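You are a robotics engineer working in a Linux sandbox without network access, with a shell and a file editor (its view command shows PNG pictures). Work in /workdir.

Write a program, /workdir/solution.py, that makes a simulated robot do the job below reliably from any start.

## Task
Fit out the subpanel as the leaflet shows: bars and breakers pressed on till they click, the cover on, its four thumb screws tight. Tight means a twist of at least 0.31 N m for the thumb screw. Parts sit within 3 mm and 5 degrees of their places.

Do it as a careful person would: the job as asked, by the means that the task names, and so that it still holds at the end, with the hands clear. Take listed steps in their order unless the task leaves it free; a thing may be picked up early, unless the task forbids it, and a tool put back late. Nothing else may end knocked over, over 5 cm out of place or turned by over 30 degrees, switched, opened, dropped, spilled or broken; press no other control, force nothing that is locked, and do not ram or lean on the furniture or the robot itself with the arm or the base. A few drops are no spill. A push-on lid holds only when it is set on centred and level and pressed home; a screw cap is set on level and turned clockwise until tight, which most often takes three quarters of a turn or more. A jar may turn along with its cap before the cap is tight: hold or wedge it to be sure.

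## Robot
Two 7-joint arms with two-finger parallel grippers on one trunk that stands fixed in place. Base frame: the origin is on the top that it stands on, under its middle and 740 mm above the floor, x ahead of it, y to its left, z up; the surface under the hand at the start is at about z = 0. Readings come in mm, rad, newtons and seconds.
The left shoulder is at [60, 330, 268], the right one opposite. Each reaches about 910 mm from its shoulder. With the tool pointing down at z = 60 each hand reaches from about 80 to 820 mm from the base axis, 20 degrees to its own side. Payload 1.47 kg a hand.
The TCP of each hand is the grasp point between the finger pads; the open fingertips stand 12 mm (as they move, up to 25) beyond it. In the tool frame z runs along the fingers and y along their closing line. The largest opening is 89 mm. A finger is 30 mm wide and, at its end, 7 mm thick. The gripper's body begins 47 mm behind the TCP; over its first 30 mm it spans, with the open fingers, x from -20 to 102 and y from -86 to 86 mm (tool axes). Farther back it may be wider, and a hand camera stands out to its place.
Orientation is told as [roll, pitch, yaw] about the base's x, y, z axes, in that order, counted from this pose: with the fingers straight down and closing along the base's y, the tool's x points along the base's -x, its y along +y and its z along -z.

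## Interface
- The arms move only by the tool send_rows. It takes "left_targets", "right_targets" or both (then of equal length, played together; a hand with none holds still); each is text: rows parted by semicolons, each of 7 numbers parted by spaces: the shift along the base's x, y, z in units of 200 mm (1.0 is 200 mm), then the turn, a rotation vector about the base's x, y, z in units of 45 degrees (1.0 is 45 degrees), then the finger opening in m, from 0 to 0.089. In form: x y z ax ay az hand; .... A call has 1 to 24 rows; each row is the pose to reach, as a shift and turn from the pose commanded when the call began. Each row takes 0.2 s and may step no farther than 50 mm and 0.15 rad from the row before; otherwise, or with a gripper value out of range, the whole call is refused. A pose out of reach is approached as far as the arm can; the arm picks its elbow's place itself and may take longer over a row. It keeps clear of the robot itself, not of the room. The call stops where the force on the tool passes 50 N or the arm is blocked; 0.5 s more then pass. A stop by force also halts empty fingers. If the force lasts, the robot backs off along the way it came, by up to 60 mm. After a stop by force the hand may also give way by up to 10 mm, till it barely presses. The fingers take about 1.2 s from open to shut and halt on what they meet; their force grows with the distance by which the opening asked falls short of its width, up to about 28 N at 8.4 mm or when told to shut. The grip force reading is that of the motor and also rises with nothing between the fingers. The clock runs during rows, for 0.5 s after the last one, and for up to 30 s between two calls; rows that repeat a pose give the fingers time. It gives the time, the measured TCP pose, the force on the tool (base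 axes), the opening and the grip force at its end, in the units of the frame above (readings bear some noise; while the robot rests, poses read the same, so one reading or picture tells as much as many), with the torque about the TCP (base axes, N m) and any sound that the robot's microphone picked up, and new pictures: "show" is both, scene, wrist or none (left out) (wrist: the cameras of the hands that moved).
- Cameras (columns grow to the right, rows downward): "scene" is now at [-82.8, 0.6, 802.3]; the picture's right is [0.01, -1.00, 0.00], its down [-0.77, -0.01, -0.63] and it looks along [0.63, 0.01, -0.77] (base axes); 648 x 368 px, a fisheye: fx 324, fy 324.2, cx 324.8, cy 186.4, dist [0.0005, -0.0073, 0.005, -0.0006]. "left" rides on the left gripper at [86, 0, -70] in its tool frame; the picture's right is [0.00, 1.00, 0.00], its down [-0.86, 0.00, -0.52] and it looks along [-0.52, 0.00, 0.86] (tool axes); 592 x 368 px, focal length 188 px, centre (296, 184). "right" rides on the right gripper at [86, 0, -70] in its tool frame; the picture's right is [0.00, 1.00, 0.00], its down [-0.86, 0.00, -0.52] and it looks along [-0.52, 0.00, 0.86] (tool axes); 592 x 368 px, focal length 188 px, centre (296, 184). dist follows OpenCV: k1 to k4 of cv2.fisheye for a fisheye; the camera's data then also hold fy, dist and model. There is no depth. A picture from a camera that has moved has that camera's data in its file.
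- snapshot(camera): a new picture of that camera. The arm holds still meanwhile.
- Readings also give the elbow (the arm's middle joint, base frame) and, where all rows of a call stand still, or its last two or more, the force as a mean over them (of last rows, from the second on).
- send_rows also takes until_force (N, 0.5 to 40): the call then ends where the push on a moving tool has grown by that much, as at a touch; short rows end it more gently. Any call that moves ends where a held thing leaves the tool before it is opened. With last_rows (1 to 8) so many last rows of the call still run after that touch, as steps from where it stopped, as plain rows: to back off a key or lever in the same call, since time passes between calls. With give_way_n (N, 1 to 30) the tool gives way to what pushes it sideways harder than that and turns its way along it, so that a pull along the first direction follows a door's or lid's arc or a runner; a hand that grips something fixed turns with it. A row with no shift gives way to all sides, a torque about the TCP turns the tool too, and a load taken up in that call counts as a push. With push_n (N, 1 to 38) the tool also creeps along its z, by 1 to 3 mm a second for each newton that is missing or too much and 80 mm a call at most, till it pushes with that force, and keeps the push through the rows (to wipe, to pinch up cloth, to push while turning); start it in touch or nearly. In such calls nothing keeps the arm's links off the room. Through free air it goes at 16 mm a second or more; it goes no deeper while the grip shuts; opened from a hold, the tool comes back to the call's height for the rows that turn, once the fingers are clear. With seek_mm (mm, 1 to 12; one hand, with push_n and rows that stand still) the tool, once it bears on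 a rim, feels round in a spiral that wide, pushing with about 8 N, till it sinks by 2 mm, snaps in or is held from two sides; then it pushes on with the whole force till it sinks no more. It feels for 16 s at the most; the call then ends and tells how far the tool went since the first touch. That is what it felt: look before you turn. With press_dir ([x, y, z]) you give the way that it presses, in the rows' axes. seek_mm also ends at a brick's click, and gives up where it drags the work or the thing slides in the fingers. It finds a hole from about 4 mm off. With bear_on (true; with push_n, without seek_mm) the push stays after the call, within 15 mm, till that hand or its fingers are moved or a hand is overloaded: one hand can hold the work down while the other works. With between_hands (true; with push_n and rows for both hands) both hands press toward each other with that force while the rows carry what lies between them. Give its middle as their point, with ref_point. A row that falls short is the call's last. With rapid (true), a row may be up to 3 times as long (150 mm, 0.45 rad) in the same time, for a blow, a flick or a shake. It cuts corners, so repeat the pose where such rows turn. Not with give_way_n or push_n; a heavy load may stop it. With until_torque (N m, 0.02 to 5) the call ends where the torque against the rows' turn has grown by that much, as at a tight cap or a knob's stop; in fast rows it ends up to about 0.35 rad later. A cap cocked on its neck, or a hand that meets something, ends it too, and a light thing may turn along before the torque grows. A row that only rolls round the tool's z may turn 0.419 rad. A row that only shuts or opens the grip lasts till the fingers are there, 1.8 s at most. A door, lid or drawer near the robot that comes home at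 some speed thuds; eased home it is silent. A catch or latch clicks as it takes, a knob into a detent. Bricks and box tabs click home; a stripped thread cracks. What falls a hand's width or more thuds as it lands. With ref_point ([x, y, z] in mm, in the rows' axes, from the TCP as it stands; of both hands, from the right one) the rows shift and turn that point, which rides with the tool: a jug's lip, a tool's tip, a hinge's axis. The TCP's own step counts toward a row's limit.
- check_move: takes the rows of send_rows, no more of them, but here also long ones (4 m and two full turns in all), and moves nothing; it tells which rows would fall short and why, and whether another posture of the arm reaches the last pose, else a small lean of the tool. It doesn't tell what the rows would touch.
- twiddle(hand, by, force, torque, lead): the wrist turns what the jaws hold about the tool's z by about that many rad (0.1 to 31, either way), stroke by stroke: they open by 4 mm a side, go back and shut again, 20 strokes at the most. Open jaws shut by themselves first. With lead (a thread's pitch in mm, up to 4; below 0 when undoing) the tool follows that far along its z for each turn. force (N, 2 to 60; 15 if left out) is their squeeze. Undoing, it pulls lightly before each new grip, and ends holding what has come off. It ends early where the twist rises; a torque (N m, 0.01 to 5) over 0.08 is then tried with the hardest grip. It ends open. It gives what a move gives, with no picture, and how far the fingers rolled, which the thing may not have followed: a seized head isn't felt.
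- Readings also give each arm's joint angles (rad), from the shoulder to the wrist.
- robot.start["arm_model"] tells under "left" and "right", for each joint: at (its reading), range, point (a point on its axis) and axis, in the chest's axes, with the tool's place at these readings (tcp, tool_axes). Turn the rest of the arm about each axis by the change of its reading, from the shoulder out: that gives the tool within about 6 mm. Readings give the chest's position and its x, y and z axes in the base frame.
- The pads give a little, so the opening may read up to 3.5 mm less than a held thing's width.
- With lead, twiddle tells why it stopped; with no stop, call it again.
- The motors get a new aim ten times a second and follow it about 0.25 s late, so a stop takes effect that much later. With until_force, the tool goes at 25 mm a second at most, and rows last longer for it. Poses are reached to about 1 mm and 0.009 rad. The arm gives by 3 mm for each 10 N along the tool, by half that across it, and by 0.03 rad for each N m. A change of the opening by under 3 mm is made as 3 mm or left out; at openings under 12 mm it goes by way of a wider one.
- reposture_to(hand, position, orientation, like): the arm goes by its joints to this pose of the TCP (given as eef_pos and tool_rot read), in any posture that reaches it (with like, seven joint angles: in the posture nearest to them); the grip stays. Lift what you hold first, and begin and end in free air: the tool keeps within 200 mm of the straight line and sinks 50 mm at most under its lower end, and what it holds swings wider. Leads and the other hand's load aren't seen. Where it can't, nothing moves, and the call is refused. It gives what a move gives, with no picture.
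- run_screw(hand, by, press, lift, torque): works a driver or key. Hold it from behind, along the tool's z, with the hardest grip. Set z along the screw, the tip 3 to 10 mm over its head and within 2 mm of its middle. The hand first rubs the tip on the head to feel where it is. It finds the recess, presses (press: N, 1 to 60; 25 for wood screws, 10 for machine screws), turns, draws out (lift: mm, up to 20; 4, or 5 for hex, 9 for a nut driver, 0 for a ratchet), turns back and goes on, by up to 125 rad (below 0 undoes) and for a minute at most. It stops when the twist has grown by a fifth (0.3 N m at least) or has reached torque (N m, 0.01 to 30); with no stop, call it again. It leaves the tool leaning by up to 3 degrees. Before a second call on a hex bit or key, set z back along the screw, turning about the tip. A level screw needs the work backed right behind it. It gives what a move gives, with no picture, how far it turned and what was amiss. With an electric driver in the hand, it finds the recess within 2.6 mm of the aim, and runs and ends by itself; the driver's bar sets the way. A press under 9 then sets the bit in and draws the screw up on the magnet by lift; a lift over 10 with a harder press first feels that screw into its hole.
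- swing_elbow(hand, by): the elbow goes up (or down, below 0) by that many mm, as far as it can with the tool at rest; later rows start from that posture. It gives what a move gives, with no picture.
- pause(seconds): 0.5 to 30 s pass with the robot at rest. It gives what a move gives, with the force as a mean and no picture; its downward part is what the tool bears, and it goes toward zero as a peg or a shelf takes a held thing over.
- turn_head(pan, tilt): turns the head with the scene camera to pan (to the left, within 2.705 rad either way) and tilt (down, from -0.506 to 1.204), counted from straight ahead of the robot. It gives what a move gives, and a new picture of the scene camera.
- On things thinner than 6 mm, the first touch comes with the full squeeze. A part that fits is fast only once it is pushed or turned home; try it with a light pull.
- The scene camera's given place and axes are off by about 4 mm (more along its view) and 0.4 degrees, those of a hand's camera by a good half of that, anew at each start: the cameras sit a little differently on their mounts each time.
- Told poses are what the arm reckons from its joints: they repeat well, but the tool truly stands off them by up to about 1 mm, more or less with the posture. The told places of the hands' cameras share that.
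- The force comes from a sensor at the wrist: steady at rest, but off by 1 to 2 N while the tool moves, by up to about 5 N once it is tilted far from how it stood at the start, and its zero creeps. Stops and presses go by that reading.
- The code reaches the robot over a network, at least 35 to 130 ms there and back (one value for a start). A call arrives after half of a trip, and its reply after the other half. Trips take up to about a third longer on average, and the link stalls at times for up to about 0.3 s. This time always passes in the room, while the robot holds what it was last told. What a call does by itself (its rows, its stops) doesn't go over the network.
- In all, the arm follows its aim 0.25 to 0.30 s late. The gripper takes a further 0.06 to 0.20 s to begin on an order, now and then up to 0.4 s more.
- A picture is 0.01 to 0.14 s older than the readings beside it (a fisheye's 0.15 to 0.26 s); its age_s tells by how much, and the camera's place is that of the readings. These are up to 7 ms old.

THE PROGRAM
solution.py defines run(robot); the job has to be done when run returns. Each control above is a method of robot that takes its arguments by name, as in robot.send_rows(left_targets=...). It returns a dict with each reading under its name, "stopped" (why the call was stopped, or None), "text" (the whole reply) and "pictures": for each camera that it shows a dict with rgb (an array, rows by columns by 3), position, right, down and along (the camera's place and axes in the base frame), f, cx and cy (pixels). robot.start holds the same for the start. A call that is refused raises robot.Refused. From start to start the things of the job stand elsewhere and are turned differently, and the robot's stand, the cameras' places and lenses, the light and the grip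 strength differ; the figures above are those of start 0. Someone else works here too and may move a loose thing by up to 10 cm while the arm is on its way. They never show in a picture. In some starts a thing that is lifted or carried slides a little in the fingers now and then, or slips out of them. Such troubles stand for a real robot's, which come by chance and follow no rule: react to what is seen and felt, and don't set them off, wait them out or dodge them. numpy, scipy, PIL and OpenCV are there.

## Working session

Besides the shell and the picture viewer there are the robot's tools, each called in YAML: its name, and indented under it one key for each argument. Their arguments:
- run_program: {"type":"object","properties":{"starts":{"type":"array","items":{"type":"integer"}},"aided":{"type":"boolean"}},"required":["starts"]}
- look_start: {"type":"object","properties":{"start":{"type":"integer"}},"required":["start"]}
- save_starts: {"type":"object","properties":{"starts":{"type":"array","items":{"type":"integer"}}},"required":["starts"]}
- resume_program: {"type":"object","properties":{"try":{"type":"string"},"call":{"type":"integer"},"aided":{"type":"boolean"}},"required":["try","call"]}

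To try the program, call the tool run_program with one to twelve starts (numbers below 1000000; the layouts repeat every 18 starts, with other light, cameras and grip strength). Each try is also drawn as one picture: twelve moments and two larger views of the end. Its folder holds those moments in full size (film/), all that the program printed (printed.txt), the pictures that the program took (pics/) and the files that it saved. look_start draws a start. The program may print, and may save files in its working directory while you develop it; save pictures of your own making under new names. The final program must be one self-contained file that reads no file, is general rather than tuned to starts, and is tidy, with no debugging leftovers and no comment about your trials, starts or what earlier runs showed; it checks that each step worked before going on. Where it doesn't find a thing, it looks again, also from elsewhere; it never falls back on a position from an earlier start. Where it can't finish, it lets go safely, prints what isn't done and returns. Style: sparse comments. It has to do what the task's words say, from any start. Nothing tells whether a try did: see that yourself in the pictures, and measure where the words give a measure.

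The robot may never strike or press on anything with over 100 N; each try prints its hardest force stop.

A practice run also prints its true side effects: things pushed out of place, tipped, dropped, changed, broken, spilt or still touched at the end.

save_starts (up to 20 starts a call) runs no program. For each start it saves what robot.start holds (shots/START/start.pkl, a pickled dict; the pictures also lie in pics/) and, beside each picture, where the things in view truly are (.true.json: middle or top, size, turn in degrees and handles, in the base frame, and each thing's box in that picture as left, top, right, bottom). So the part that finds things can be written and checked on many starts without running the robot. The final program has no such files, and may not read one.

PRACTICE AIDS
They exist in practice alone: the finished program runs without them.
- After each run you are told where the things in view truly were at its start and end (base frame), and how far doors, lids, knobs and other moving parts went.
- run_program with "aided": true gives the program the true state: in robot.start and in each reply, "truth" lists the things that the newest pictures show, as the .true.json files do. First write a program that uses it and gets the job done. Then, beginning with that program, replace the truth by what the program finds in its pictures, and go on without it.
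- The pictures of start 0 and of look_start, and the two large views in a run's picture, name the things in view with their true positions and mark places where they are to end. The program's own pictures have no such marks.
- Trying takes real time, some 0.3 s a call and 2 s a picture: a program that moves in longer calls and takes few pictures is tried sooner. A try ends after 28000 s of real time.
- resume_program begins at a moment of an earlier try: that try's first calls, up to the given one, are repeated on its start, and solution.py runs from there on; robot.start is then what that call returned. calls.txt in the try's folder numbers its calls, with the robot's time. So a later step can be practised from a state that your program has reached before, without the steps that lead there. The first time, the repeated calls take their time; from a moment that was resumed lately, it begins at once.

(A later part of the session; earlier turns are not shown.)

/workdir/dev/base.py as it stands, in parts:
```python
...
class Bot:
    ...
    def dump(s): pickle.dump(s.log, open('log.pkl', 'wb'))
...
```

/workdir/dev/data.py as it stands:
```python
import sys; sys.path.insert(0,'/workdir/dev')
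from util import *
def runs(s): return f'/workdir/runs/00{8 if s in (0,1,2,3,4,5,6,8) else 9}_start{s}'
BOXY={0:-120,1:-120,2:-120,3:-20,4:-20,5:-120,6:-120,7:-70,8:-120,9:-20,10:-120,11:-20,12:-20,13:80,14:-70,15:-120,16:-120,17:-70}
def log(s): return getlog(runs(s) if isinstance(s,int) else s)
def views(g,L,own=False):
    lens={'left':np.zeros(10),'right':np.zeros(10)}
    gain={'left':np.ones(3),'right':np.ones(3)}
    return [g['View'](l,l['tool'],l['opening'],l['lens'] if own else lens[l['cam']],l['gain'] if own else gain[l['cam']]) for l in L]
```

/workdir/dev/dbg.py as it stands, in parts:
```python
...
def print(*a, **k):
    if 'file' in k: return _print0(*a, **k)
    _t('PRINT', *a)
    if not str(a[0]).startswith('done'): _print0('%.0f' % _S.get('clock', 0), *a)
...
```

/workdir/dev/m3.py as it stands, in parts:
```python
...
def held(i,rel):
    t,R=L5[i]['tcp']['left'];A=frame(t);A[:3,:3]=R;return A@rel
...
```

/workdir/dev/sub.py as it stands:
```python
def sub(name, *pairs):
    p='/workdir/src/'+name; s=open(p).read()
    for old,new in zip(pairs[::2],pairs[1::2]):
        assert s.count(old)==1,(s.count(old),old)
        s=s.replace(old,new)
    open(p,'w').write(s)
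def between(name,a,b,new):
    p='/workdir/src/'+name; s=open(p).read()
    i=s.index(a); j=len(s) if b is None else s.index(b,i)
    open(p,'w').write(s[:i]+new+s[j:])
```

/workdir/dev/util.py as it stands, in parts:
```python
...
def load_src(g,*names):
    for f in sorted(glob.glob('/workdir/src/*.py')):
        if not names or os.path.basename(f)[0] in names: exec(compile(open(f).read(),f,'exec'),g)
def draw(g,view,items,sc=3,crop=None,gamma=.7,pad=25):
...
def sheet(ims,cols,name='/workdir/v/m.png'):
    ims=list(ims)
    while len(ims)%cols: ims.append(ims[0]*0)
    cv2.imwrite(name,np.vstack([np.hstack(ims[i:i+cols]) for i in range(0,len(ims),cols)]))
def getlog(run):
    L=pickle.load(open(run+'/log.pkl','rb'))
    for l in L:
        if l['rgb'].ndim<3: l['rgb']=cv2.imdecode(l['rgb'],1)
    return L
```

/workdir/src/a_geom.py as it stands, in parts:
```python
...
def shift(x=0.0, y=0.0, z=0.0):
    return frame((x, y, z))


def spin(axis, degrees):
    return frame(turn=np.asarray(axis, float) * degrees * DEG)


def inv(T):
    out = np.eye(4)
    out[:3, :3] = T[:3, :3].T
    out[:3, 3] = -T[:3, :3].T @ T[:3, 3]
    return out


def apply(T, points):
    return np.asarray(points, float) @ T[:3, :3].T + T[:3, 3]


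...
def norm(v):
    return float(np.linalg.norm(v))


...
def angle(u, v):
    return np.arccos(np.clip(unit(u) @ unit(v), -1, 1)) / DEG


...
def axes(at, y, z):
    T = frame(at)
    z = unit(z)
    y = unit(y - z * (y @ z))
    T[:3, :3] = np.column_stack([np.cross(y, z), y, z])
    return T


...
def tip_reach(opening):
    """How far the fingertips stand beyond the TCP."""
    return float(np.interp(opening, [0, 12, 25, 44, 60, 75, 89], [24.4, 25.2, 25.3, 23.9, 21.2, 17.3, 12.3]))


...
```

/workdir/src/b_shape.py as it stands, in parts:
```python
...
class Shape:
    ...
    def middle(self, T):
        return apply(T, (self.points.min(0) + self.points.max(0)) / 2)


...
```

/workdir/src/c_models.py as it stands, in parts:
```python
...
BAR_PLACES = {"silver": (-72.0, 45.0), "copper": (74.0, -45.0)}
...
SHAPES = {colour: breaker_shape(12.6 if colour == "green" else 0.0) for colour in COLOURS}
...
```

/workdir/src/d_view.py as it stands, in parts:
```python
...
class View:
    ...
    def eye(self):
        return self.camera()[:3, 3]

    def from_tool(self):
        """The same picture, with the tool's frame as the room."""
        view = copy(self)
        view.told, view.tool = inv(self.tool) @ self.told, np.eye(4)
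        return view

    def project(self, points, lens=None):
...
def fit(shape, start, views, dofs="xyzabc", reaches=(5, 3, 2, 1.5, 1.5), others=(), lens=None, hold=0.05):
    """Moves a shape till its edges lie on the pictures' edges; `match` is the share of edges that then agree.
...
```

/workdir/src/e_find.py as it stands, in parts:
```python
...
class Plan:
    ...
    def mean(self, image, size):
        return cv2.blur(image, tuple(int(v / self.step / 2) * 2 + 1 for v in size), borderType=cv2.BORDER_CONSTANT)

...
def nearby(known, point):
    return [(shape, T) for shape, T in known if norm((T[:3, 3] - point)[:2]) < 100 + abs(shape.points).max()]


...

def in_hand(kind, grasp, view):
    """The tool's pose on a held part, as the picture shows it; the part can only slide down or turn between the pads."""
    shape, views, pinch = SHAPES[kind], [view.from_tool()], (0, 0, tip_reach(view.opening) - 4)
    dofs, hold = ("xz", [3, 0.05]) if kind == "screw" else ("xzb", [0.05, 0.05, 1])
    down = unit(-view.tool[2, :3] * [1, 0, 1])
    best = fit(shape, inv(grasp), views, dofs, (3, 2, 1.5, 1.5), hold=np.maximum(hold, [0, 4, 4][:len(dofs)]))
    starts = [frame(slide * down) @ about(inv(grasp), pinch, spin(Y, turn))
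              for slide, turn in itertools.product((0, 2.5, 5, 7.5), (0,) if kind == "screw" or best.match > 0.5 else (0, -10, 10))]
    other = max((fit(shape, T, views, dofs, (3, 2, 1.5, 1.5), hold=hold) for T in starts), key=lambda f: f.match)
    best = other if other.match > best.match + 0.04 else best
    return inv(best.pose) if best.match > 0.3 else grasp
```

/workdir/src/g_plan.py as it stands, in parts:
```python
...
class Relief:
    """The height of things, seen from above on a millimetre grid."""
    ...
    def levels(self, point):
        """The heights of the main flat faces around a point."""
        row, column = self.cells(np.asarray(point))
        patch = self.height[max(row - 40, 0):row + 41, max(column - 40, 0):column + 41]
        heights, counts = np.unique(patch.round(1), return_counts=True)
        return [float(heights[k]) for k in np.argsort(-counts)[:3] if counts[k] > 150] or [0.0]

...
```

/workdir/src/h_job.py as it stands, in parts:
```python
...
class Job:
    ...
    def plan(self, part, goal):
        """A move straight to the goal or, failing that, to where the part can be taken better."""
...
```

```bash
cd /workdir && cat >> dev/data.py <<'E'
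class FakeRobot:
    Refused=Exception
    def __init__(s): s.start={h+k:v for h in ('left','right') for k,v in (('_eef_pos',[400,0,300]),('_tool_rot',[0,0,0]))}
def job_from(g,s):
    job=g['Job'](FakeRobot()); job.box,job.board,job.cover=s['box'],s['board'],s['cover']; job.board_home=job.board[:3,3]
    job.hand=job.left if s['hand']=='left' else job.right
    job.fitted=[g['Part'](k,T) for k,T in s['fitted']]
    for k,T,sure,failed in s['loose']:
        p=g['Part'](k,T); p.sure,p.failed=sure,list(failed); job.loose.append(p)
    return job
E
cat > dev/w5.py <<'E'
import sys,re; sys.path.insert(0,'/workdir/dev')
from data import *
load_src(globals())
cases=[]
for run in sorted(glob.glob('runs/02[02]_start*')):
    L=getlog(run); S=[s for s in pickle.load(open(run+'/states.pkl','rb')) if s['what']=='plan']
    for k,l in enumerate(L):
        if l['tag'].startswith(('aim<put','put<')) and L[k-1]['tag'].startswith('pick<'):
            s=[s for s in S if s['call']<l['call']][-1]; job=job_from(globals(),s); part=job.loose[s['part']]
            m=job.plan(part,s['goal'])
            name={'screw':'screw','silver':'neutral','copper':'ground'}.get(part.kind,'breaker')
            x=min((x for x in l['truth'] if name in x['name']),key=lambda x:norm(x['centre']-l['tool'][:3,3]))
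            l=dict(l,truth=None)
            cases.append((run[5:],k,part.kind,m.grasp,l,apply(inv(l['tool']),x['centre'])))
pickle.dump(cases,open('v/held.pkl','wb')); print(len(cases))
E
time python3 dev/w5.py
cat > dev/w6.py <<'E'
import sys,re; sys.path.insert(0,'/workdir/dev')
from data import *
load_src(globals())
C=pickle.load(open('v/held.pkl','rb')); E={}
for run,k,kind,g,l,c in C:
    v=views(globals(),[l],True)[0]; r=in_hand(kind,g,v); sh=SHAPES[kind]
    e=(sh.middle(inv(r))-c); e0=sh.middle(inv(g))-c; G=l['tool'][:3,:3]
    lat=norm((G@e)[:2]); key='bar' if kind in BAR_PLACES else 'screw' if kind=='screw' else 'brk'
    E.setdefault(key,[]).append((lat,abs((G@e)[2])))
    if lat>1.9 or abs((G@e)[2])>2.6: print(run,k,kind,'err',e.round(1),'prior err',e0.round(1),'lean %.0f'%angle(l['tool'][:3,2],-Z))
for k,v in E.items(): print(k,len(v),'rms',np.sqrt(np.mean(np.square(v),0)))
E
python3 dev/w6.py
```

```text
285
020_start10 19 silver err [ 0.7  2.  -0.4] prior err [ 0.7  2.  -0.3] lean 0
020_start14 101 screw err [2.1 0.3 1. ] prior err [2.1 0.3 1. ] lean 0
020_start16 27 silver err [ 3.4 -0.  -3.9] prior err [ 2.8 -0.  -2.6] lean 60
020_start17 19 silver err [ 2.5  0.6 -0.7] prior err [ 1.7  0.6 -0.6] lean 15
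020_start17 81 screw err [-5.6  0.3  8.7] prior err [0.8 0.3 0.6] lean 60
020_start2 19 silver err [ 2.7 -0.5 -2.7] prior err [ 1.1 -0.5 -1.3] lean 0
020_start2 31 silver err [7.1 0.2 6. ] prior err [ 1.2  0.2 -0.1] lean 37
020_start2 39 silver err [-9.9 -0.5  3.9] prior err [-4.2 -0.5 -2. ] lean 37
020_start2 106 screw err [-2.2  0.   1.8] prior err [-0.1  0.  -1. ] lean 60
020_start9 25 white err [ 2.3  1.  -0.1] prior err [ 2.3  1.  -0.2] lean 0
020_start9 29 green err [2.3 0.8 0.1] prior err [ 2.4  0.8 -0.1] lean 0
020_start9 31 red err [2.4 1.3 0.3] prior err [ 3.1  1.3 -4.2] lean 0
020_start9 33 red err [ 2.2  0.3 -0.8] prior err [ 2.   0.3 -6.5] lean 0
020_start9 37 blue err [ 1.9  0.6 -0.1] prior err [1.5 0.6 0.1] lean 0
020_start9 41 blue err [2.  0.7 0.4] prior err [1.5 0.7 0.2] lean 0
020_start9 106 screw err [-0.4  0.9  5.2] prior err [1.7 0.9 0.5] lean 60
022_start5 104 screw err [-2.3 -0.2 -1.1] prior err [-2.3 -0.2 -1.1] lean 37
022_start8 19 silver err [-2.8 -0.4  7.7] prior err [ 0.5 -0.4  1.7] lean 0
bar 47 rms [1.65 2.38]
brk 153 rms [0.89 0.68]
screw 85 rms [1.1  1.31]
real	3m38.201s
user	3m34.181s
sys	0m4.027s
```

```bash
cd /workdir && python3 - <<'E'
import sys; sys.path.insert(0,'dev')
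from sub import *
sub('d_view.py','''    def from_tool(self):
        """The same picture, with the tool's frame as the room."""
        view = copy(self)
        view.told, view.tool = inv(self.tool) @ self.told, np.eye(4)
        return view
''','''    def within(self, room):
        """The same picture, with another frame as the room."""
        view = copy(self)
        view.told, view.tool = inv(room) @ self.told, inv(room) @ self.tool
        return view
''')
between('e_find.py','def in_hand(',None,'''def in_hand(kind, grasp, view):
    """The tool's pose on a held part, as the picture shows it; the part can only slide down or turn between the pads."""
    line = view.tool[:3, 1]
    room = axes(apply(view.tool, (tip_reach(view.opening) - 4) * Z), line, line * line[2] - Z)
    shape, views, start = SHAPES[kind], [view.within(room)], inv(room) @ view.tool @ inv(grasp)
    dofs, turns = ("xz", [0]) if kind == "screw" else ("xzb", [0, -10, 10])

    def merit(slide, turn):
        T = shift(z=slide) @ spin(Y, turn) @ start
        seen = fit(shape, T, views, dofs, (3, 2, 1.5, 1.5), hold=[8, 1 if slide else 8, 4][:len(dofs)])
        aside, down = (seen.pose @ inv(start))[[0, 2], 3]
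        return seen.match - 0.02 * aside ** 2 - 0.02 * min(abs(down), 3) - 0.08 * bool(turn), seen.pose
    best, pose = max((merit(slide, turn) for slide, turn in itertools.product((0, 3, 5, 7), turns)), key=lambda pair: pair[0])
    return inv(room @ pose) @ view.tool if best > 0.3 else grasp
''')
E
python3 dev/w6.py | grep -v "start9 .. \(white\|red\|green\|blue\)"
```

```text
020_start10 19 silver err [ 0.7  2.  -0.4] prior err [ 0.7  2.  -0.3] lean 0
020_start14 65 silver err [-0.8  1.2  2. ] prior err [-0.6  1.2  2.1] lean 22
020_start14 101 screw err [2.1 0.3 1. ] prior err [2.1 0.3 1. ] lean 0
020_start16 27 silver err [ 2.8 -0.  -2.6] prior err [ 2.8 -0.  -2.6] lean 60
020_start17 19 silver err [ 1.9  0.6 -0.5] prior err [ 1.7  0.6 -0.6] lean 15
020_start17 125 screw err [0.7 0.9 2. ] prior err [0.7 0.9 2. ] lean 45
020_start2 31 silver err [8.1 0.2 6. ] prior err [ 1.2  0.2 -0.1] lean 37
020_start2 39 silver err [-4.3 -0.5 -2.1] prior err [-4.2 -0.5 -2. ] lean 37
022_start5 104 screw err [-2.3 -0.2 -1.1] prior err [-2.3 -0.2 -1.1] lean 37
bar 47 rms [1.37 1.63]
brk 153 rms [0.93 0.61]
screw 85 rms [0.88 0.89]
```

```bash
cd /workdir && grep -h "PRINT" runs/019_*/trace.txt runs/020_*/trace.txt runs/022_*/trace.txt | grep -v done | sed 's/.*PRINT //' | sort | uniq -c | sort -rn | head -30; cat > dev/w7.py <<'E'
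"""things that moved without having been planned for"""
import sys,re; sys.path.insert(0,'/workdir/dev')
from data import *
for run in sorted(glob.glob('runs/%s_start*'%sys.argv[1])):
    L=pickle.load(open(run+'/log.pkl','rb')); first=None
    for k,l in enumerate(L):
        T=[x for x in l['truth'] or [] if x['centre'][2]<56]
        if first is None: first={}
        for x in T:
            n=x['name']; c=np.array(x['centre'])
            if any(s in n for s in ('board','box','rest','dead','leaflet')):
                if n in first and np.abs(first[n]-c).max()>8: print(run[5:],k,l['clock'],l['tag'][:25],n,first[n],c)
                first[n]=c
E
python3 dev/w7.py '02[02]'; grep -H "not where" runs/020_*/trace.txt runs/019_*/trace.txt | cut -c6-70 | head -20
```

```text
     44 silver: there is no room to grasp it; trying again
     15 screw: it sticks where it is; trying again
     15 cover: it does not go round the breakers; trying again
     13 silver: it is not where it was; trying again
      8 screw: it is not where it was; trying again
      5 silver: reposture_to was refused: it found no way there; nothing moved; trying again
      3 silver bar: it could not be fitted
      3 screw: it does not turn down tight; trying again
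      3 cover: it does not show in the hand; trying again
      3 blue: it slipped out of the fingers; trying again
      2 silver bar: it was not found
      2 screw: it slipped out of the fingers; trying again
      2 cover: it could not be put on
      2 blue breaker in slot 10: it was not found
      1 thumb screw 2: it could not be fitted
      1 thumb screw 1: the box is not where it was
      1 silver: the fingers closed to 3.2 mm, not 12; trying again
      1 silver: it slipped out of the fingers; trying again
      1 silver: it does not sit in its place; trying again
      1 screw: there is no room to grasp it; trying again
      1 screw: the right hand does not get to [ 581. -269.  123.]; trying again
      1 red: it slipped out of the fingers; trying again
      1 finding the box and the parts: the board with the parts was not found
      1 cover: the right hand does not get to [ 562. -162.  152.]; trying again
      1 cover: the right hand does not get to [ 436. -156.  150.]; trying again
      1 copper: the fingers met something; trying again
020_start0 50 699.7 view_from<locate_cover<in subpanel box [ 498. -120.   28.] [ 496. -108.   28.]
020_start10 56 786.2 view_from<locate_cover<in breaker board [502. 206.   9.] [500. 220.   9.]
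020_start10 59 792.5 view_from<locate_cover<in subpanel box [ 498. -120.   28.] [495. -73.  28.]
020_start14/trace.txt: 193 #85 PRINT silver: it is not where it w
020_start14/trace.txt: 362 #181 PRINT silver: it is not where it 
020_start14/trace.txt: 382 #193 PRINT silver: it is not where it 
020_start14/trace.txt: 402 #205 PRINT silver: it is not where it 
020_start14/trace.txt: 424 #217 PRINT silver: it is not where it 
020_start14/trace.txt: 443 #229 PRINT silver: it is not where it 
020_start14/trace.txt: 463 #241 PRINT silver: it is not where it 
020_start14/trace.txt: 483 #253 PRINT silver: it is not where it 
020_start17/trace.txt:1415 #625 PRINT screw: it is not where it w
020_start17/trace.txt:1527 #672 PRINT screw: it is not where it w
020_start5/trace.txt: 899 #428 PRINT thumb screw 1: the box is no
019_start14/trace.txt: 405 #185 PRINT silver: it is not where it 
019_start14/trace.txt: 428 #199 PRINT silver: it is not where it 
019_start14/trace.txt: 469 #221 PRINT silver: it is not where it 
019_start14/trace.txt: 491 #235 PRINT silver: it is not where it 
019_start14/trace.txt: 658 #307 PRINT silver: it is not where it 
019_start4/trace.txt:1374 #585 PRINT screw: it is not where it wa
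019_start4/trace.txt:1396 #597 PRINT screw: it is not where it wa
019_start4/trace.txt:1420 #609 PRINT screw: it is not where it wa
019_start4/trace.txt:1443 #621 PRINT screw: it is not where it wa
```

```bash
cd /workdir && cat > dev/w7.py <<'E'
"""loose things whose place differs from the saved start before the robot touched them"""
import sys,re,json; sys.path.insert(0,'/workdir/dev')
from data import *
for run in sorted(glob.glob('runs/%s_start*'%sys.argv[1])):
    L=pickle.load(open(run+'/log.pkl','rb')); s=int(run.split('start')[1])%18
    ref=[x for f in glob.glob('shots/%d/pics/*.true.json'%s) for x in (lambda j: j if isinstance(j,list) else j.get('things',j))(json.load(open(f)))]
    told=set(); picks=0
    for k,l in enumerate(L):
        picks+=l['tag'].startswith('pick')
        if picks>1: break
        for x in l['truth'] or []:
            d=min([np.abs(np.subtract(x['centre'],r['centre'])).max() for r in ref if r['name']==x['name']] or [0])
            if d>6 and x['name'] not in told and not (picks and 'neutral' in x['name']): told.add(x['name']); print(run[5:],k,l['clock'],l['tag'][:20],x['name'],x['centre'],d)
E
python3 dev/w7.py '02[02]' | head -20
```

```text
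020_start10 22 167.8 view_from<survey<pus double breaker [392.0, 293.0, 51.0] 11.0
020_start10 22 167.8 view_from<survey<pus plug-on breaker [509.0, 98.0, 51.0] 9.0
020_start10 22 167.8 view_from<survey<pus thumb screw [592.0, 176.0, 21.0] 11.0
020_start10 28 242.1 view_from<close_view ground bar [689.0, 169.0, 6.0] 51.0
020_start14 18 129.7 view_from<close_view neutral bar [702.0, 376.0, 6.0] 7.0
020_start16 18 100.4 view_from<survey<pus double breaker [415.0, 290.0, 51.0] 9.0
020_start16 18 100.4 view_from<survey<pus plug-on breaker [531.0, 306.0, 51.0] 9.0
020_start16 18 100.4 view_from<survey<pus thumb screw [608.0, 106.0, 21.0] 7.0
020_start16 24 163.3 view_from<close_view neutral bar [707.0, 111.0, 6.0] 74.0
```

```bash
cd /workdir && cat > dev/w8.py <<'E'
import sys,re; sys.path.insert(0,'/workdir/dev')
from data import *
load_src(globals()); ims=[]
for run,ks in (('022_start12',(75,76)),('022_start6',(86,87))):
    L=getlog('runs/'+run); V=views(globals(),[L[k] for k in ks],True)
    s=[s for s in pickle.load(open('runs/%s/states.pkl'%run,'rb')) if s['call']>L[ks[0]]['call']][0]; job=job_from(globals(),s); part=job.loose[s['part']]
    known=job.known(but=part); g=s['goal']; sh=SHAPES['screw']; o=nearby(known,g[:3,3])
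    a=fit(sh,g,V,'xyz',(4,3,2,1.5,1.5),o); b=fit(sh,part.pose,V,'',(1.5,),o)
    print(a.pose[:3,3],a.match,a.evidence,'|',part.pose[:3,3],b.match,b.evidence, Relief(known).levels(g[:3,3]))
    for T in (a.pose,part.pose): ims+=[draw(globals(),v,[(sh,T)],4,(70,60),.5) for v in V]
sheet(ims,4)
E
python3 dev/w8.py
```

```text
[ 415.84 -162.28   49.67] 0.7783126728945163 33.66982788761195 | [ 403.88 -174.27   59.87] 0.6779259976977261 26.12504378358625 [0.0, 57.900001525878906]
[ 413.58 -265.9    49.01] 0.6023233119735244 18.209098077617195 | [ 400.88 -278.76   58.99] 0.6107973567690558 20.44734360659841 [57.900001525878906, 0.0]
```

View /workdir/v/m.png

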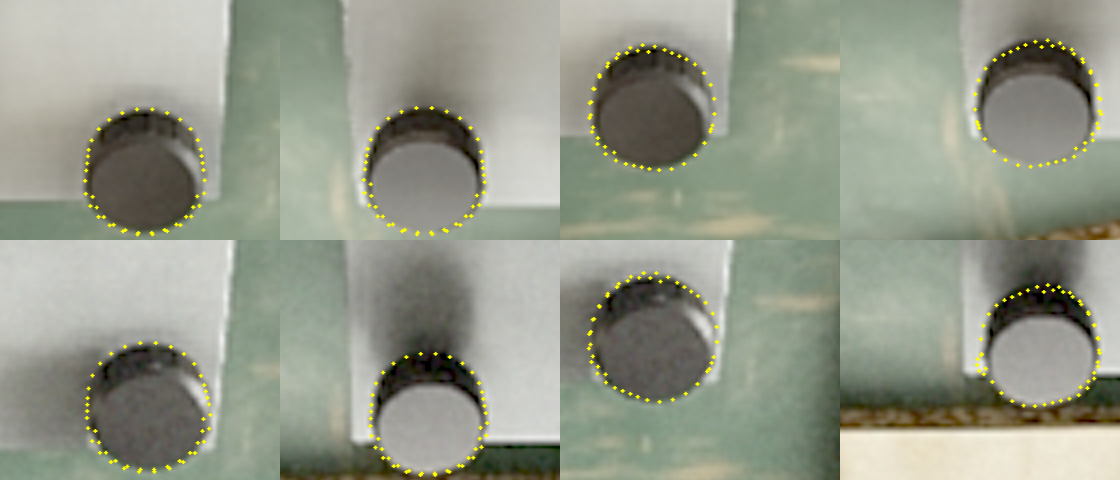

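```bash
cd /workdir && wc -l src/*.py && cat dev/build.sh
```

```text
  124 src/a_geom.py
  111 src/b_shape.py
  142 src/c_models.py
  204 src/d_view.py
  287 src/e_find.py
  217 src/f_hand.py
  207 src/g_plan.py
  622 src/h_job.py
 1914 total
#!/bin/bash
# build.sh [extra dev files]
cd /workdir; cat src/*.py "$@" > solution.py; python3 -m py_compile solution.py
```

```bash
cd /workdir && cat src/a_geom.py src/b_shape.py src/c_models.py
```

```text
"""Fits out the subpanel: bars, breakers, cover and thumb screws, in the leaflet's order."""
import itertools
from contextlib import suppress
from copy import copy
from functools import cache, cached_property, partial
from typing import NamedTuple

import cv2
import numpy as np
from scipy.spatial.transform import Rotation

X, Y, Z = np.eye(3)
DEG = np.pi / 180


# ---------------------------------------------------------------- frames (4x4, mm)

def frame(at=(0, 0, 0), turn=None):
    T = np.eye(4)
    T[:3, 3] = at
    if turn is not None:
        T[:3, :3] = Rotation.from_rotvec(np.array(turn, float)).as_matrix()
    return T


def shift(x=0.0, y=0.0, z=0.0):
    return frame((x, y, z))


def spin(axis, degrees):
    return frame(turn=np.asarray(axis, float) * degrees * DEG)


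def inv(T):
    out = np.eye(4)
    out[:3, :3] = T[:3, :3].T
    out[:3, 3] = -T[:3, :3].T @ T[:3, 3]
    return out


def apply(T, points):
    return np.asarray(points, float) @ T[:3, :3].T + T[:3, 3]


def unit(v):
    v = np.asarray(v, float)
    return v / np.maximum(np.linalg.norm(v, axis=-1, keepdims=True), 1e-9)


def norm(v):
    return float(np.linalg.norm(v))


def rotvec(T):
    return Rotation.from_matrix(T[:3, :3]).as_rotvec()


def heading(v):
    return np.arctan2(v[1], v[0]) / DEG


def angle(u, v):
    return np.arccos(np.clip(unit(u) @ unit(v), -1, 1)) / DEG


def blend(u, v, radians):
    """u turned toward v, which is square to it."""
    radians = np.asarray(radians)[..., None]
    return u * np.cos(radians) + v * np.sin(radians)


def turn_about(axis, u, v):
    return np.arctan2(dot(np.cross(u, v), axis), dot(u, v))


def corner(a, b, opposite):
    """A triangle's angle between its sides a and b."""
    return np.arccos(np.clip((a ** 2 + b ** 2 - opposite ** 2) / (2 * a * b), -1, 1))


def wrap(degrees, period=360):
    return (degrees + period / 2) % period - period / 2


def about(T, point, turn):
    """T turned by the frame `turn` about a point of the room."""
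    return frame(point) @ turn @ frame(-np.asarray(point, float)) @ T


def axes(at, y, z):
    T = frame(at)
    z = unit(z)
    y = unit(y - z * (y @ z))
    T[:3, :3] = np.column_stack([np.cross(y, z), y, z])
    return T


def pointing_down(at, yaw=0.0):
    return frame(at) @ spin(Z, yaw) @ spin(Y, 180)


def tip_reach(opening):
    """How far the fingertips stand beyond the TCP."""
    return float(np.interp(opening, [0, 12, 25, 44, 60, 75, 89], [24.4, 25.2, 25.3, 23.9, 21.2, 17.3, 12.3]))


def ramp(x, low, high):
    return np.clip((x - low) / (high - low), 0, 1)


def dot(a, b):
    return (a * b).sum(-1)


def corners(low, high):
    return np.array(list(itertools.product(*zip(low, high))), float)


def surface(low, high, step):
    """Points on the faces of a block."""
    lines = [np.linspace(a, b, int(np.ceil((b - a) / step)) + 1) for a, b in zip(low, high)]
    grid = np.stack(np.meshgrid(*lines), -1).reshape(-1, 3)
    return grid[((grid == low) | (grid == high)).any(1)]


# ---------------------------------------------------------------- shapes

class Shape:
    """Convex solids and drawn lines, with points along their edges."""

    def __init__(self, step=3.0):
        self.step = step
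        self.solids = []
        self.hulls = []
        self.balls = np.zeros((0, 4))
        self.rows = np.zeros((0, 17))

    def line(self, a, b, one=Z, other=Z, sharp=True, dark=(0, 0, 0), weight=1.0):
        """An edge between two faces; `dark` points to its darker side, where that is known."""
        a, b = np.array(a, float), np.array(b, float)
        n = max(1, int(norm(b - a) / self.step + 0.37))
        points = a + (np.arange(n)[:, None] + 0.5) / n * (b - a)
        rest = np.concatenate([unit(b - a), one, other, dark, [sharp, weight]])
        self.rows = np.vstack([self.rows, np.hstack([points, np.tile(rest, (n, 1))])])

    def hole(self, x, y, z, radius, sides=12, weight=1.0, normal=Z):
        ring = np.column_stack([circle(x, y, radius / np.cos(np.pi / sides), sides), np.full(sides, z)])
        for a, b in zip(ring, np.roll(ring, -1, 0)):
            self.line(a, b, normal, normal, dark=unit([x, y, z] - (a + b) / 2), weight=weight)

    def prism(self, outline, z0, z1, smooth=False, place=np.eye(4), edges="top side foot", weight=1.0):
        outline = np.array(outline, float)
        low = apply(place, np.column_stack([outline, np.full(len(outline), z0)]))
        high = apply(place, np.column_stack([outline, np.full(len(outline), z1)]))
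        up = place[:3, 2]
        sides = unit(np.cross(np.roll(low, -1, 0) - low, up))
        normals = np.vstack([sides, up, -up])
        self.solids.append((normals, (normals * np.vstack([low, high[:1], low[:1]])).sum(1)))
        self.hulls.append(np.vstack([low, high]))
        middle = self.hulls[-1].mean(0)
        self.balls = np.vstack([self.balls, [*middle, np.linalg.norm(self.hulls[-1] - middle, axis=1).max()]])
        for i, side in enumerate(sides):
            j = (i + 1) % len(sides)
            if "top" in edges:
                self.line(high[i], high[j], side, up, weight=weight)
            if "foot" in edges:
                self.line(low[i], low[j], side, -up, weight=weight)
            if "side" in edges:
                self.line(low[j], high[j], side, sides[j], sharp=not smooth, weight=weight)

    def block(self, low, high, **more):
        (x0, y0, z0), (x1, y1, z1) = low, high
        self.prism([(x0, y0), (x1, y0), (x1, y1), (x0, y1)], z0, z1, **more)

    def rod(self, x, y, radius, z0, z1, sides=16, **more):
        self.prism(circle(x, y, radius * (1 + (np.pi / sides) ** 2 / 3), sides), z0, z1, smooth=True, **more)

    def holds(self, points, margin=0.0):
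        return np.any([(points @ normals.T < offsets + margin).all(1) for normals, offsets in self.solids], 0)

    def hides(self, eye, points, margin=0.0):
        """Which points lie behind or inside a solid, seen from `eye`; all in the shape's frame."""
        hidden = np.zeros(len(points), bool)
        far = np.linalg.norm(eye - points, axis=1)
        rays = (eye - points) / far[:, None]
        to_eye = eye - self.balls[:, :3]
        passing = (to_eye ** 2).sum(1) - (rays @ to_eye.T) ** 2 < (self.balls[:, 3] + margin) ** 2
        for k in np.flatnonzero(passing.any(0)):
            (normals, offsets), some = self.solids[k], passing[:, k]
            rate = rays[some] @ normals.T
            t = (offsets + margin - points[some] @ normals.T) / np.where(rate == 0, 1e-12, rate)
            hidden[some] |= np.where(rate < 0, t, 0).max(1).clip(0) < np.minimum(np.where(rate >= 0, t, 1e9).min(1), far[some])
        return hidden

    def seen(self, eye):
        """The edge points that show from `eye`."""
        rays = unit(eye - self.rows[:, :3])
        one, other = (rays * self.rows[:, 6:9]).sum(1), (rays * self.rows[:, 9:12]).sum(1)
        shown = (one * other < 0) | ((one > 0.05) & (other > 0.05) & (self.rows[:, 15] > 0))
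        index = np.flatnonzero(shown)
        return index[~self.hides(eye, self.rows[index, :3] + 0.3 * rays[index], -0.15)]

    @cached_property
    def points(self):
        return np.vstack(self.hulls)

    @cached_property
    def skin(self):
        """Points spread evenly over the outside, their normals, and the solid that each is on."""
        step, rows = np.ptp(self.points, axis=0).prod() ** (1 / 3) / 6.5, []
        for k, ((normals, offsets), hull) in enumerate(zip(self.solids, self.hulls)):
            low, high = hull.min(0), hull.max(0)
            for normal, offset in zip(normals, offsets):
                counts = np.where(abs(normal) > 0.99, 1, np.ceil((high - low) / step)).astype(int)
                points = low + (np.indices(counts).reshape(3, -1).T + 0.5) / counts * (high - low)
                points = points[(abs(offset - points @ normal) < step / 2) | (abs(normal).max() > 0.99)]
                points += np.outer(offset - points @ normal, normal)
                points = points[(points @ normals.T < offsets + 0.01).all(1) & ~self.holds(points + 0.5 * normal)]
                rows += [(*point, *normal, k) for point in points]
        rows = np.array(rows)
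        return rows[:, :3], rows[:, 3:6], (rows[:, 6] == 2).astype(int)

    def middle(self, T):
        return apply(T, (self.points.min(0) + self.points.max(0)) / 2)


def circle(x, y, radius, sides):
    a = np.arange(sides) * 2 * np.pi / sides
    return np.column_stack([x + radius * np.cos(a), y + radius * np.sin(a)])



def resting(shape, turn):
    """The shape turned that way and standing on z = 0."""
    return shift(z=-apply(turn, shape.points)[:, 2].min()) @ turn

# ---------------------------------------------------------------- the kit

BOARD_TOP = 18.0
BOARD_HALF = np.array([163.0, 128.0])
BOARD_HOLES = [(90.0, y) for y in (-90.0, -30.0, 30.0, 90.0)]
BOX_TOP = 55.4
BOX_HALF = np.array([100.0, 165.0])
SCREW_HOLES = [(83.0, -148.0), (-83.0, -148.0), (83.0, 148.0), (-83.0, 148.0)]
SLOT_PITCH = 25.4
SLOT_FLOOR = 12.4
BREAKER_SEAT = 14.2
BAR_SEAT = 29.6
BAR_TOP = 12.1
SCREW_REST = 51.0
BAR_PLACES = {"silver": (-72.0, 45.0), "copper": (74.0, -45.0)}
BREAKER_TOP = 55.6
SHANK = 11.0
COVER_THICK = 2.5
HANDLE = np.array([61.5, 45.5, 35.0])

# The leaflet's steps 3 to 5: colour and slot number (the double breaker spans slots 1 and 2).
BREAKER_STEPS = [("white", 7), ("white", 4), ("green", 1.5),
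                 ("red", 3), ("red", 5), ("red", 9),
                 ("blue", 6), ("blue", 8), ("blue", 10)]


def dark_outline(shape, first):
    """Marks the edges from row `first` on as the outline of something dark."""
    rows = shape.rows[first:]
    rows[:, 12:15] = -unit(rows[:, 6:9] + rows[:, 9:12])
    rows[:, 15] = 0


def box_shape(rim):
    s = Shape(4)
    for x, y in SCREW_HOLES:
        s.hole(x, y, BOX_TOP, 2.75, weight=2)
        a, b = np.sign([x, y])
        s.block(*np.sort([(69 * a, 134 * b, 4), (97 * a, 162 * b, BOX_TOP)], 0), edges="")
        if rim:
            s.line((69 * a, 134 * b, BOX_TOP), (69 * a, 160 * b, BOX_TOP))
            s.line((69 * a, 134 * b, BOX_TOP), (95 * a, 134 * b, BOX_TOP))
    for a in (1, -1):
        s.block(*np.sort([(97 * a, -162, 0), (99.7 * a, 162, BOX_TOP)], 0), edges="")
        s.block(*np.sort([(-97, 162 * a, 0), (97, 164.6 * a, BOX_TOP)], 0), edges="")
        if rim:
            s.line((99.7 * a, -160, BOX_TOP), (99.7 * a, 160, BOX_TOP), a * X, Z, sharp=False, weight=0.3)
            s.line((-95, 164.6 * a, BOX_TOP), (95, 164.6 * a, BOX_TOP), a * Y, Z, sharp=False, weight=0.3)
    first = len(s.rows)
    for (x, y), end in itertools.product(BAR_PLACES.values(), (-36, 36)):
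        s.rod(x, y + end, 6.7, 4.4, BAR_SEAT)
    s.block((-40.7, -130.7, 4.4), (40.7, 130.7, SLOT_FLOOR), edges="foot", weight=0.5)
    for a in (1, -1):
        s.block(*np.sort([(38.5 * a, -130.7, SLOT_FLOOR), (40.7 * a, 130.7, 20)], 0), edges="")
        s.line((40.7 * a, -130, 20), (40.7 * a, 130, 20), a * X, Z, weight=0.5)
        s.line((-38, 130.7 * a, SLOT_FLOOR), (38, 130.7 * a, SLOT_FLOOR), a * Y, Z, weight=0.5)
    dark_outline(s, first)
    return s


def breaker_shape(wide):
    s = Shape(2.5)
    s.block((-36.5, -10.2 - wide, 0), (36.5, 10.2 + wide, 11), edges="side foot")
    s.block((-36.6, -12.2 - wide, 11), (36.6, 12.2 + wide, 39.8), edges="top side foot")
    dark_outline(s, 0)
    s.block((-21.8, -12.2 - wide, 39.8), (21.8, 12.2 + wide, BREAKER_TOP), weight=1.5)
    first = len(s.rows)
    s.block((2.4, -5.6 - wide, BREAKER_TOP), (8.6, 5.6 + wide, 64.5), weight=1.5)
    dark_outline(s, first)
    return s


def bar_shape(holes=True):
    s = Shape(2.5)
    s.block((-5.9, -45.8, 0), (5.9, 45.8, 11.6))
    if not holes:
        return s
    for y in (-36, 36):
        s.hole(0, y, 11.6, 2.7, 8)
        s.hole(0, y, 0, 2.7, 8, normal=-Z)
    for y in np.arange(-27, 28, 9):
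        first = len(s.rows)
        s.hole(0, y, 12.1, 2.95, 8, weight=0.5)
        s.rows[first:, 12:15] = 0
    return s


def screw_shape():
    s = Shape(2.5)
    s.rod(0, 0, 12.55, 15.7, 26.8, sides=24)
    s.rod(0, 0, 11.0, 26.8, 28.2, sides=24, edges="top")
    s.rod(0, 0, 5.8, 11, 15.7, edges="side foot")
    dark_outline(s, 0)
    s.rod(0, 0, 2.5, 0, 11, sides=10, edges="side foot")
    return s


def cover_shape():
    s = Shape(6)
    for low, high in (((-100, -165), (-23, 165)), ((23, -165), (100, 165)), ((-23, -165), (23, -128)), ((-23, 128), (23, 165))):
        s.block((*low, 0), (*high, COVER_THICK), edges="")
    for x, y in ((100, 165), (23, 128)):
        ring = [(x, y, COVER_THICK), (-x, y, COVER_THICK), (-x, -y, COVER_THICK), (x, -y, COVER_THICK)]
        for i in range(4):
            s.line(ring[i - 1], ring[i], weight=3 if x == 23 and i % 2 else 1)
    first = len(s.rows)
    for x, y in SCREW_HOLES:
        s.hole(x, y, COVER_THICK, 3.1)
    s.rows[first:, 12:15] = 0
    for a in (1, -1):
        s.rod(0, 0, 4, -HANDLE[1], HANDLE[1], place=shift(a * HANDLE[0], 0, HANDLE[2]) @ spin(X, 90), edges="", sides=8)
        for b in (1, -1):
            s.rod(a * HANDLE[0], b * HANDLE[1], 4, COVER_THICK, HANDLE[2], edges="", sides=8)
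    return s


def board_shape():
    s = Shape(8)
    s.block((*-BOARD_HALF, 0), (*BOARD_HALF, BOARD_TOP - 0.3), edges="top")
    for x, y in BOARD_HOLES:
        s.hole(x, y, BOARD_TOP - 0.3, 2.8, 8)
    return s


def hole_shape():
    s = Shape(1.5)
    s.hole(0, 0, BOX_TOP + COVER_THICK - SCREW_REST, 2.9)
    return s


COVER_HOLE = hole_shape()
BOX_MARKS, BOX, COVER, BOARD, BARE_BAR = box_shape(False), box_shape(True), cover_shape(), board_shape(), bar_shape(False)
COLOURS = ("green", "red", "blue", "white")
SHAPES = {colour: breaker_shape(12.6 if colour == "green" else 0.0) for colour in COLOURS}
SHAPES |= {metal: bar_shape() for metal in BAR_PLACES} | {"screw": screw_shape()}



def stand_height(x):
    """The leaflet's stand rises toward the robot; nothing is planned under this slope."""
    return np.clip((340 - x) * 1.2, 0, 280)
```

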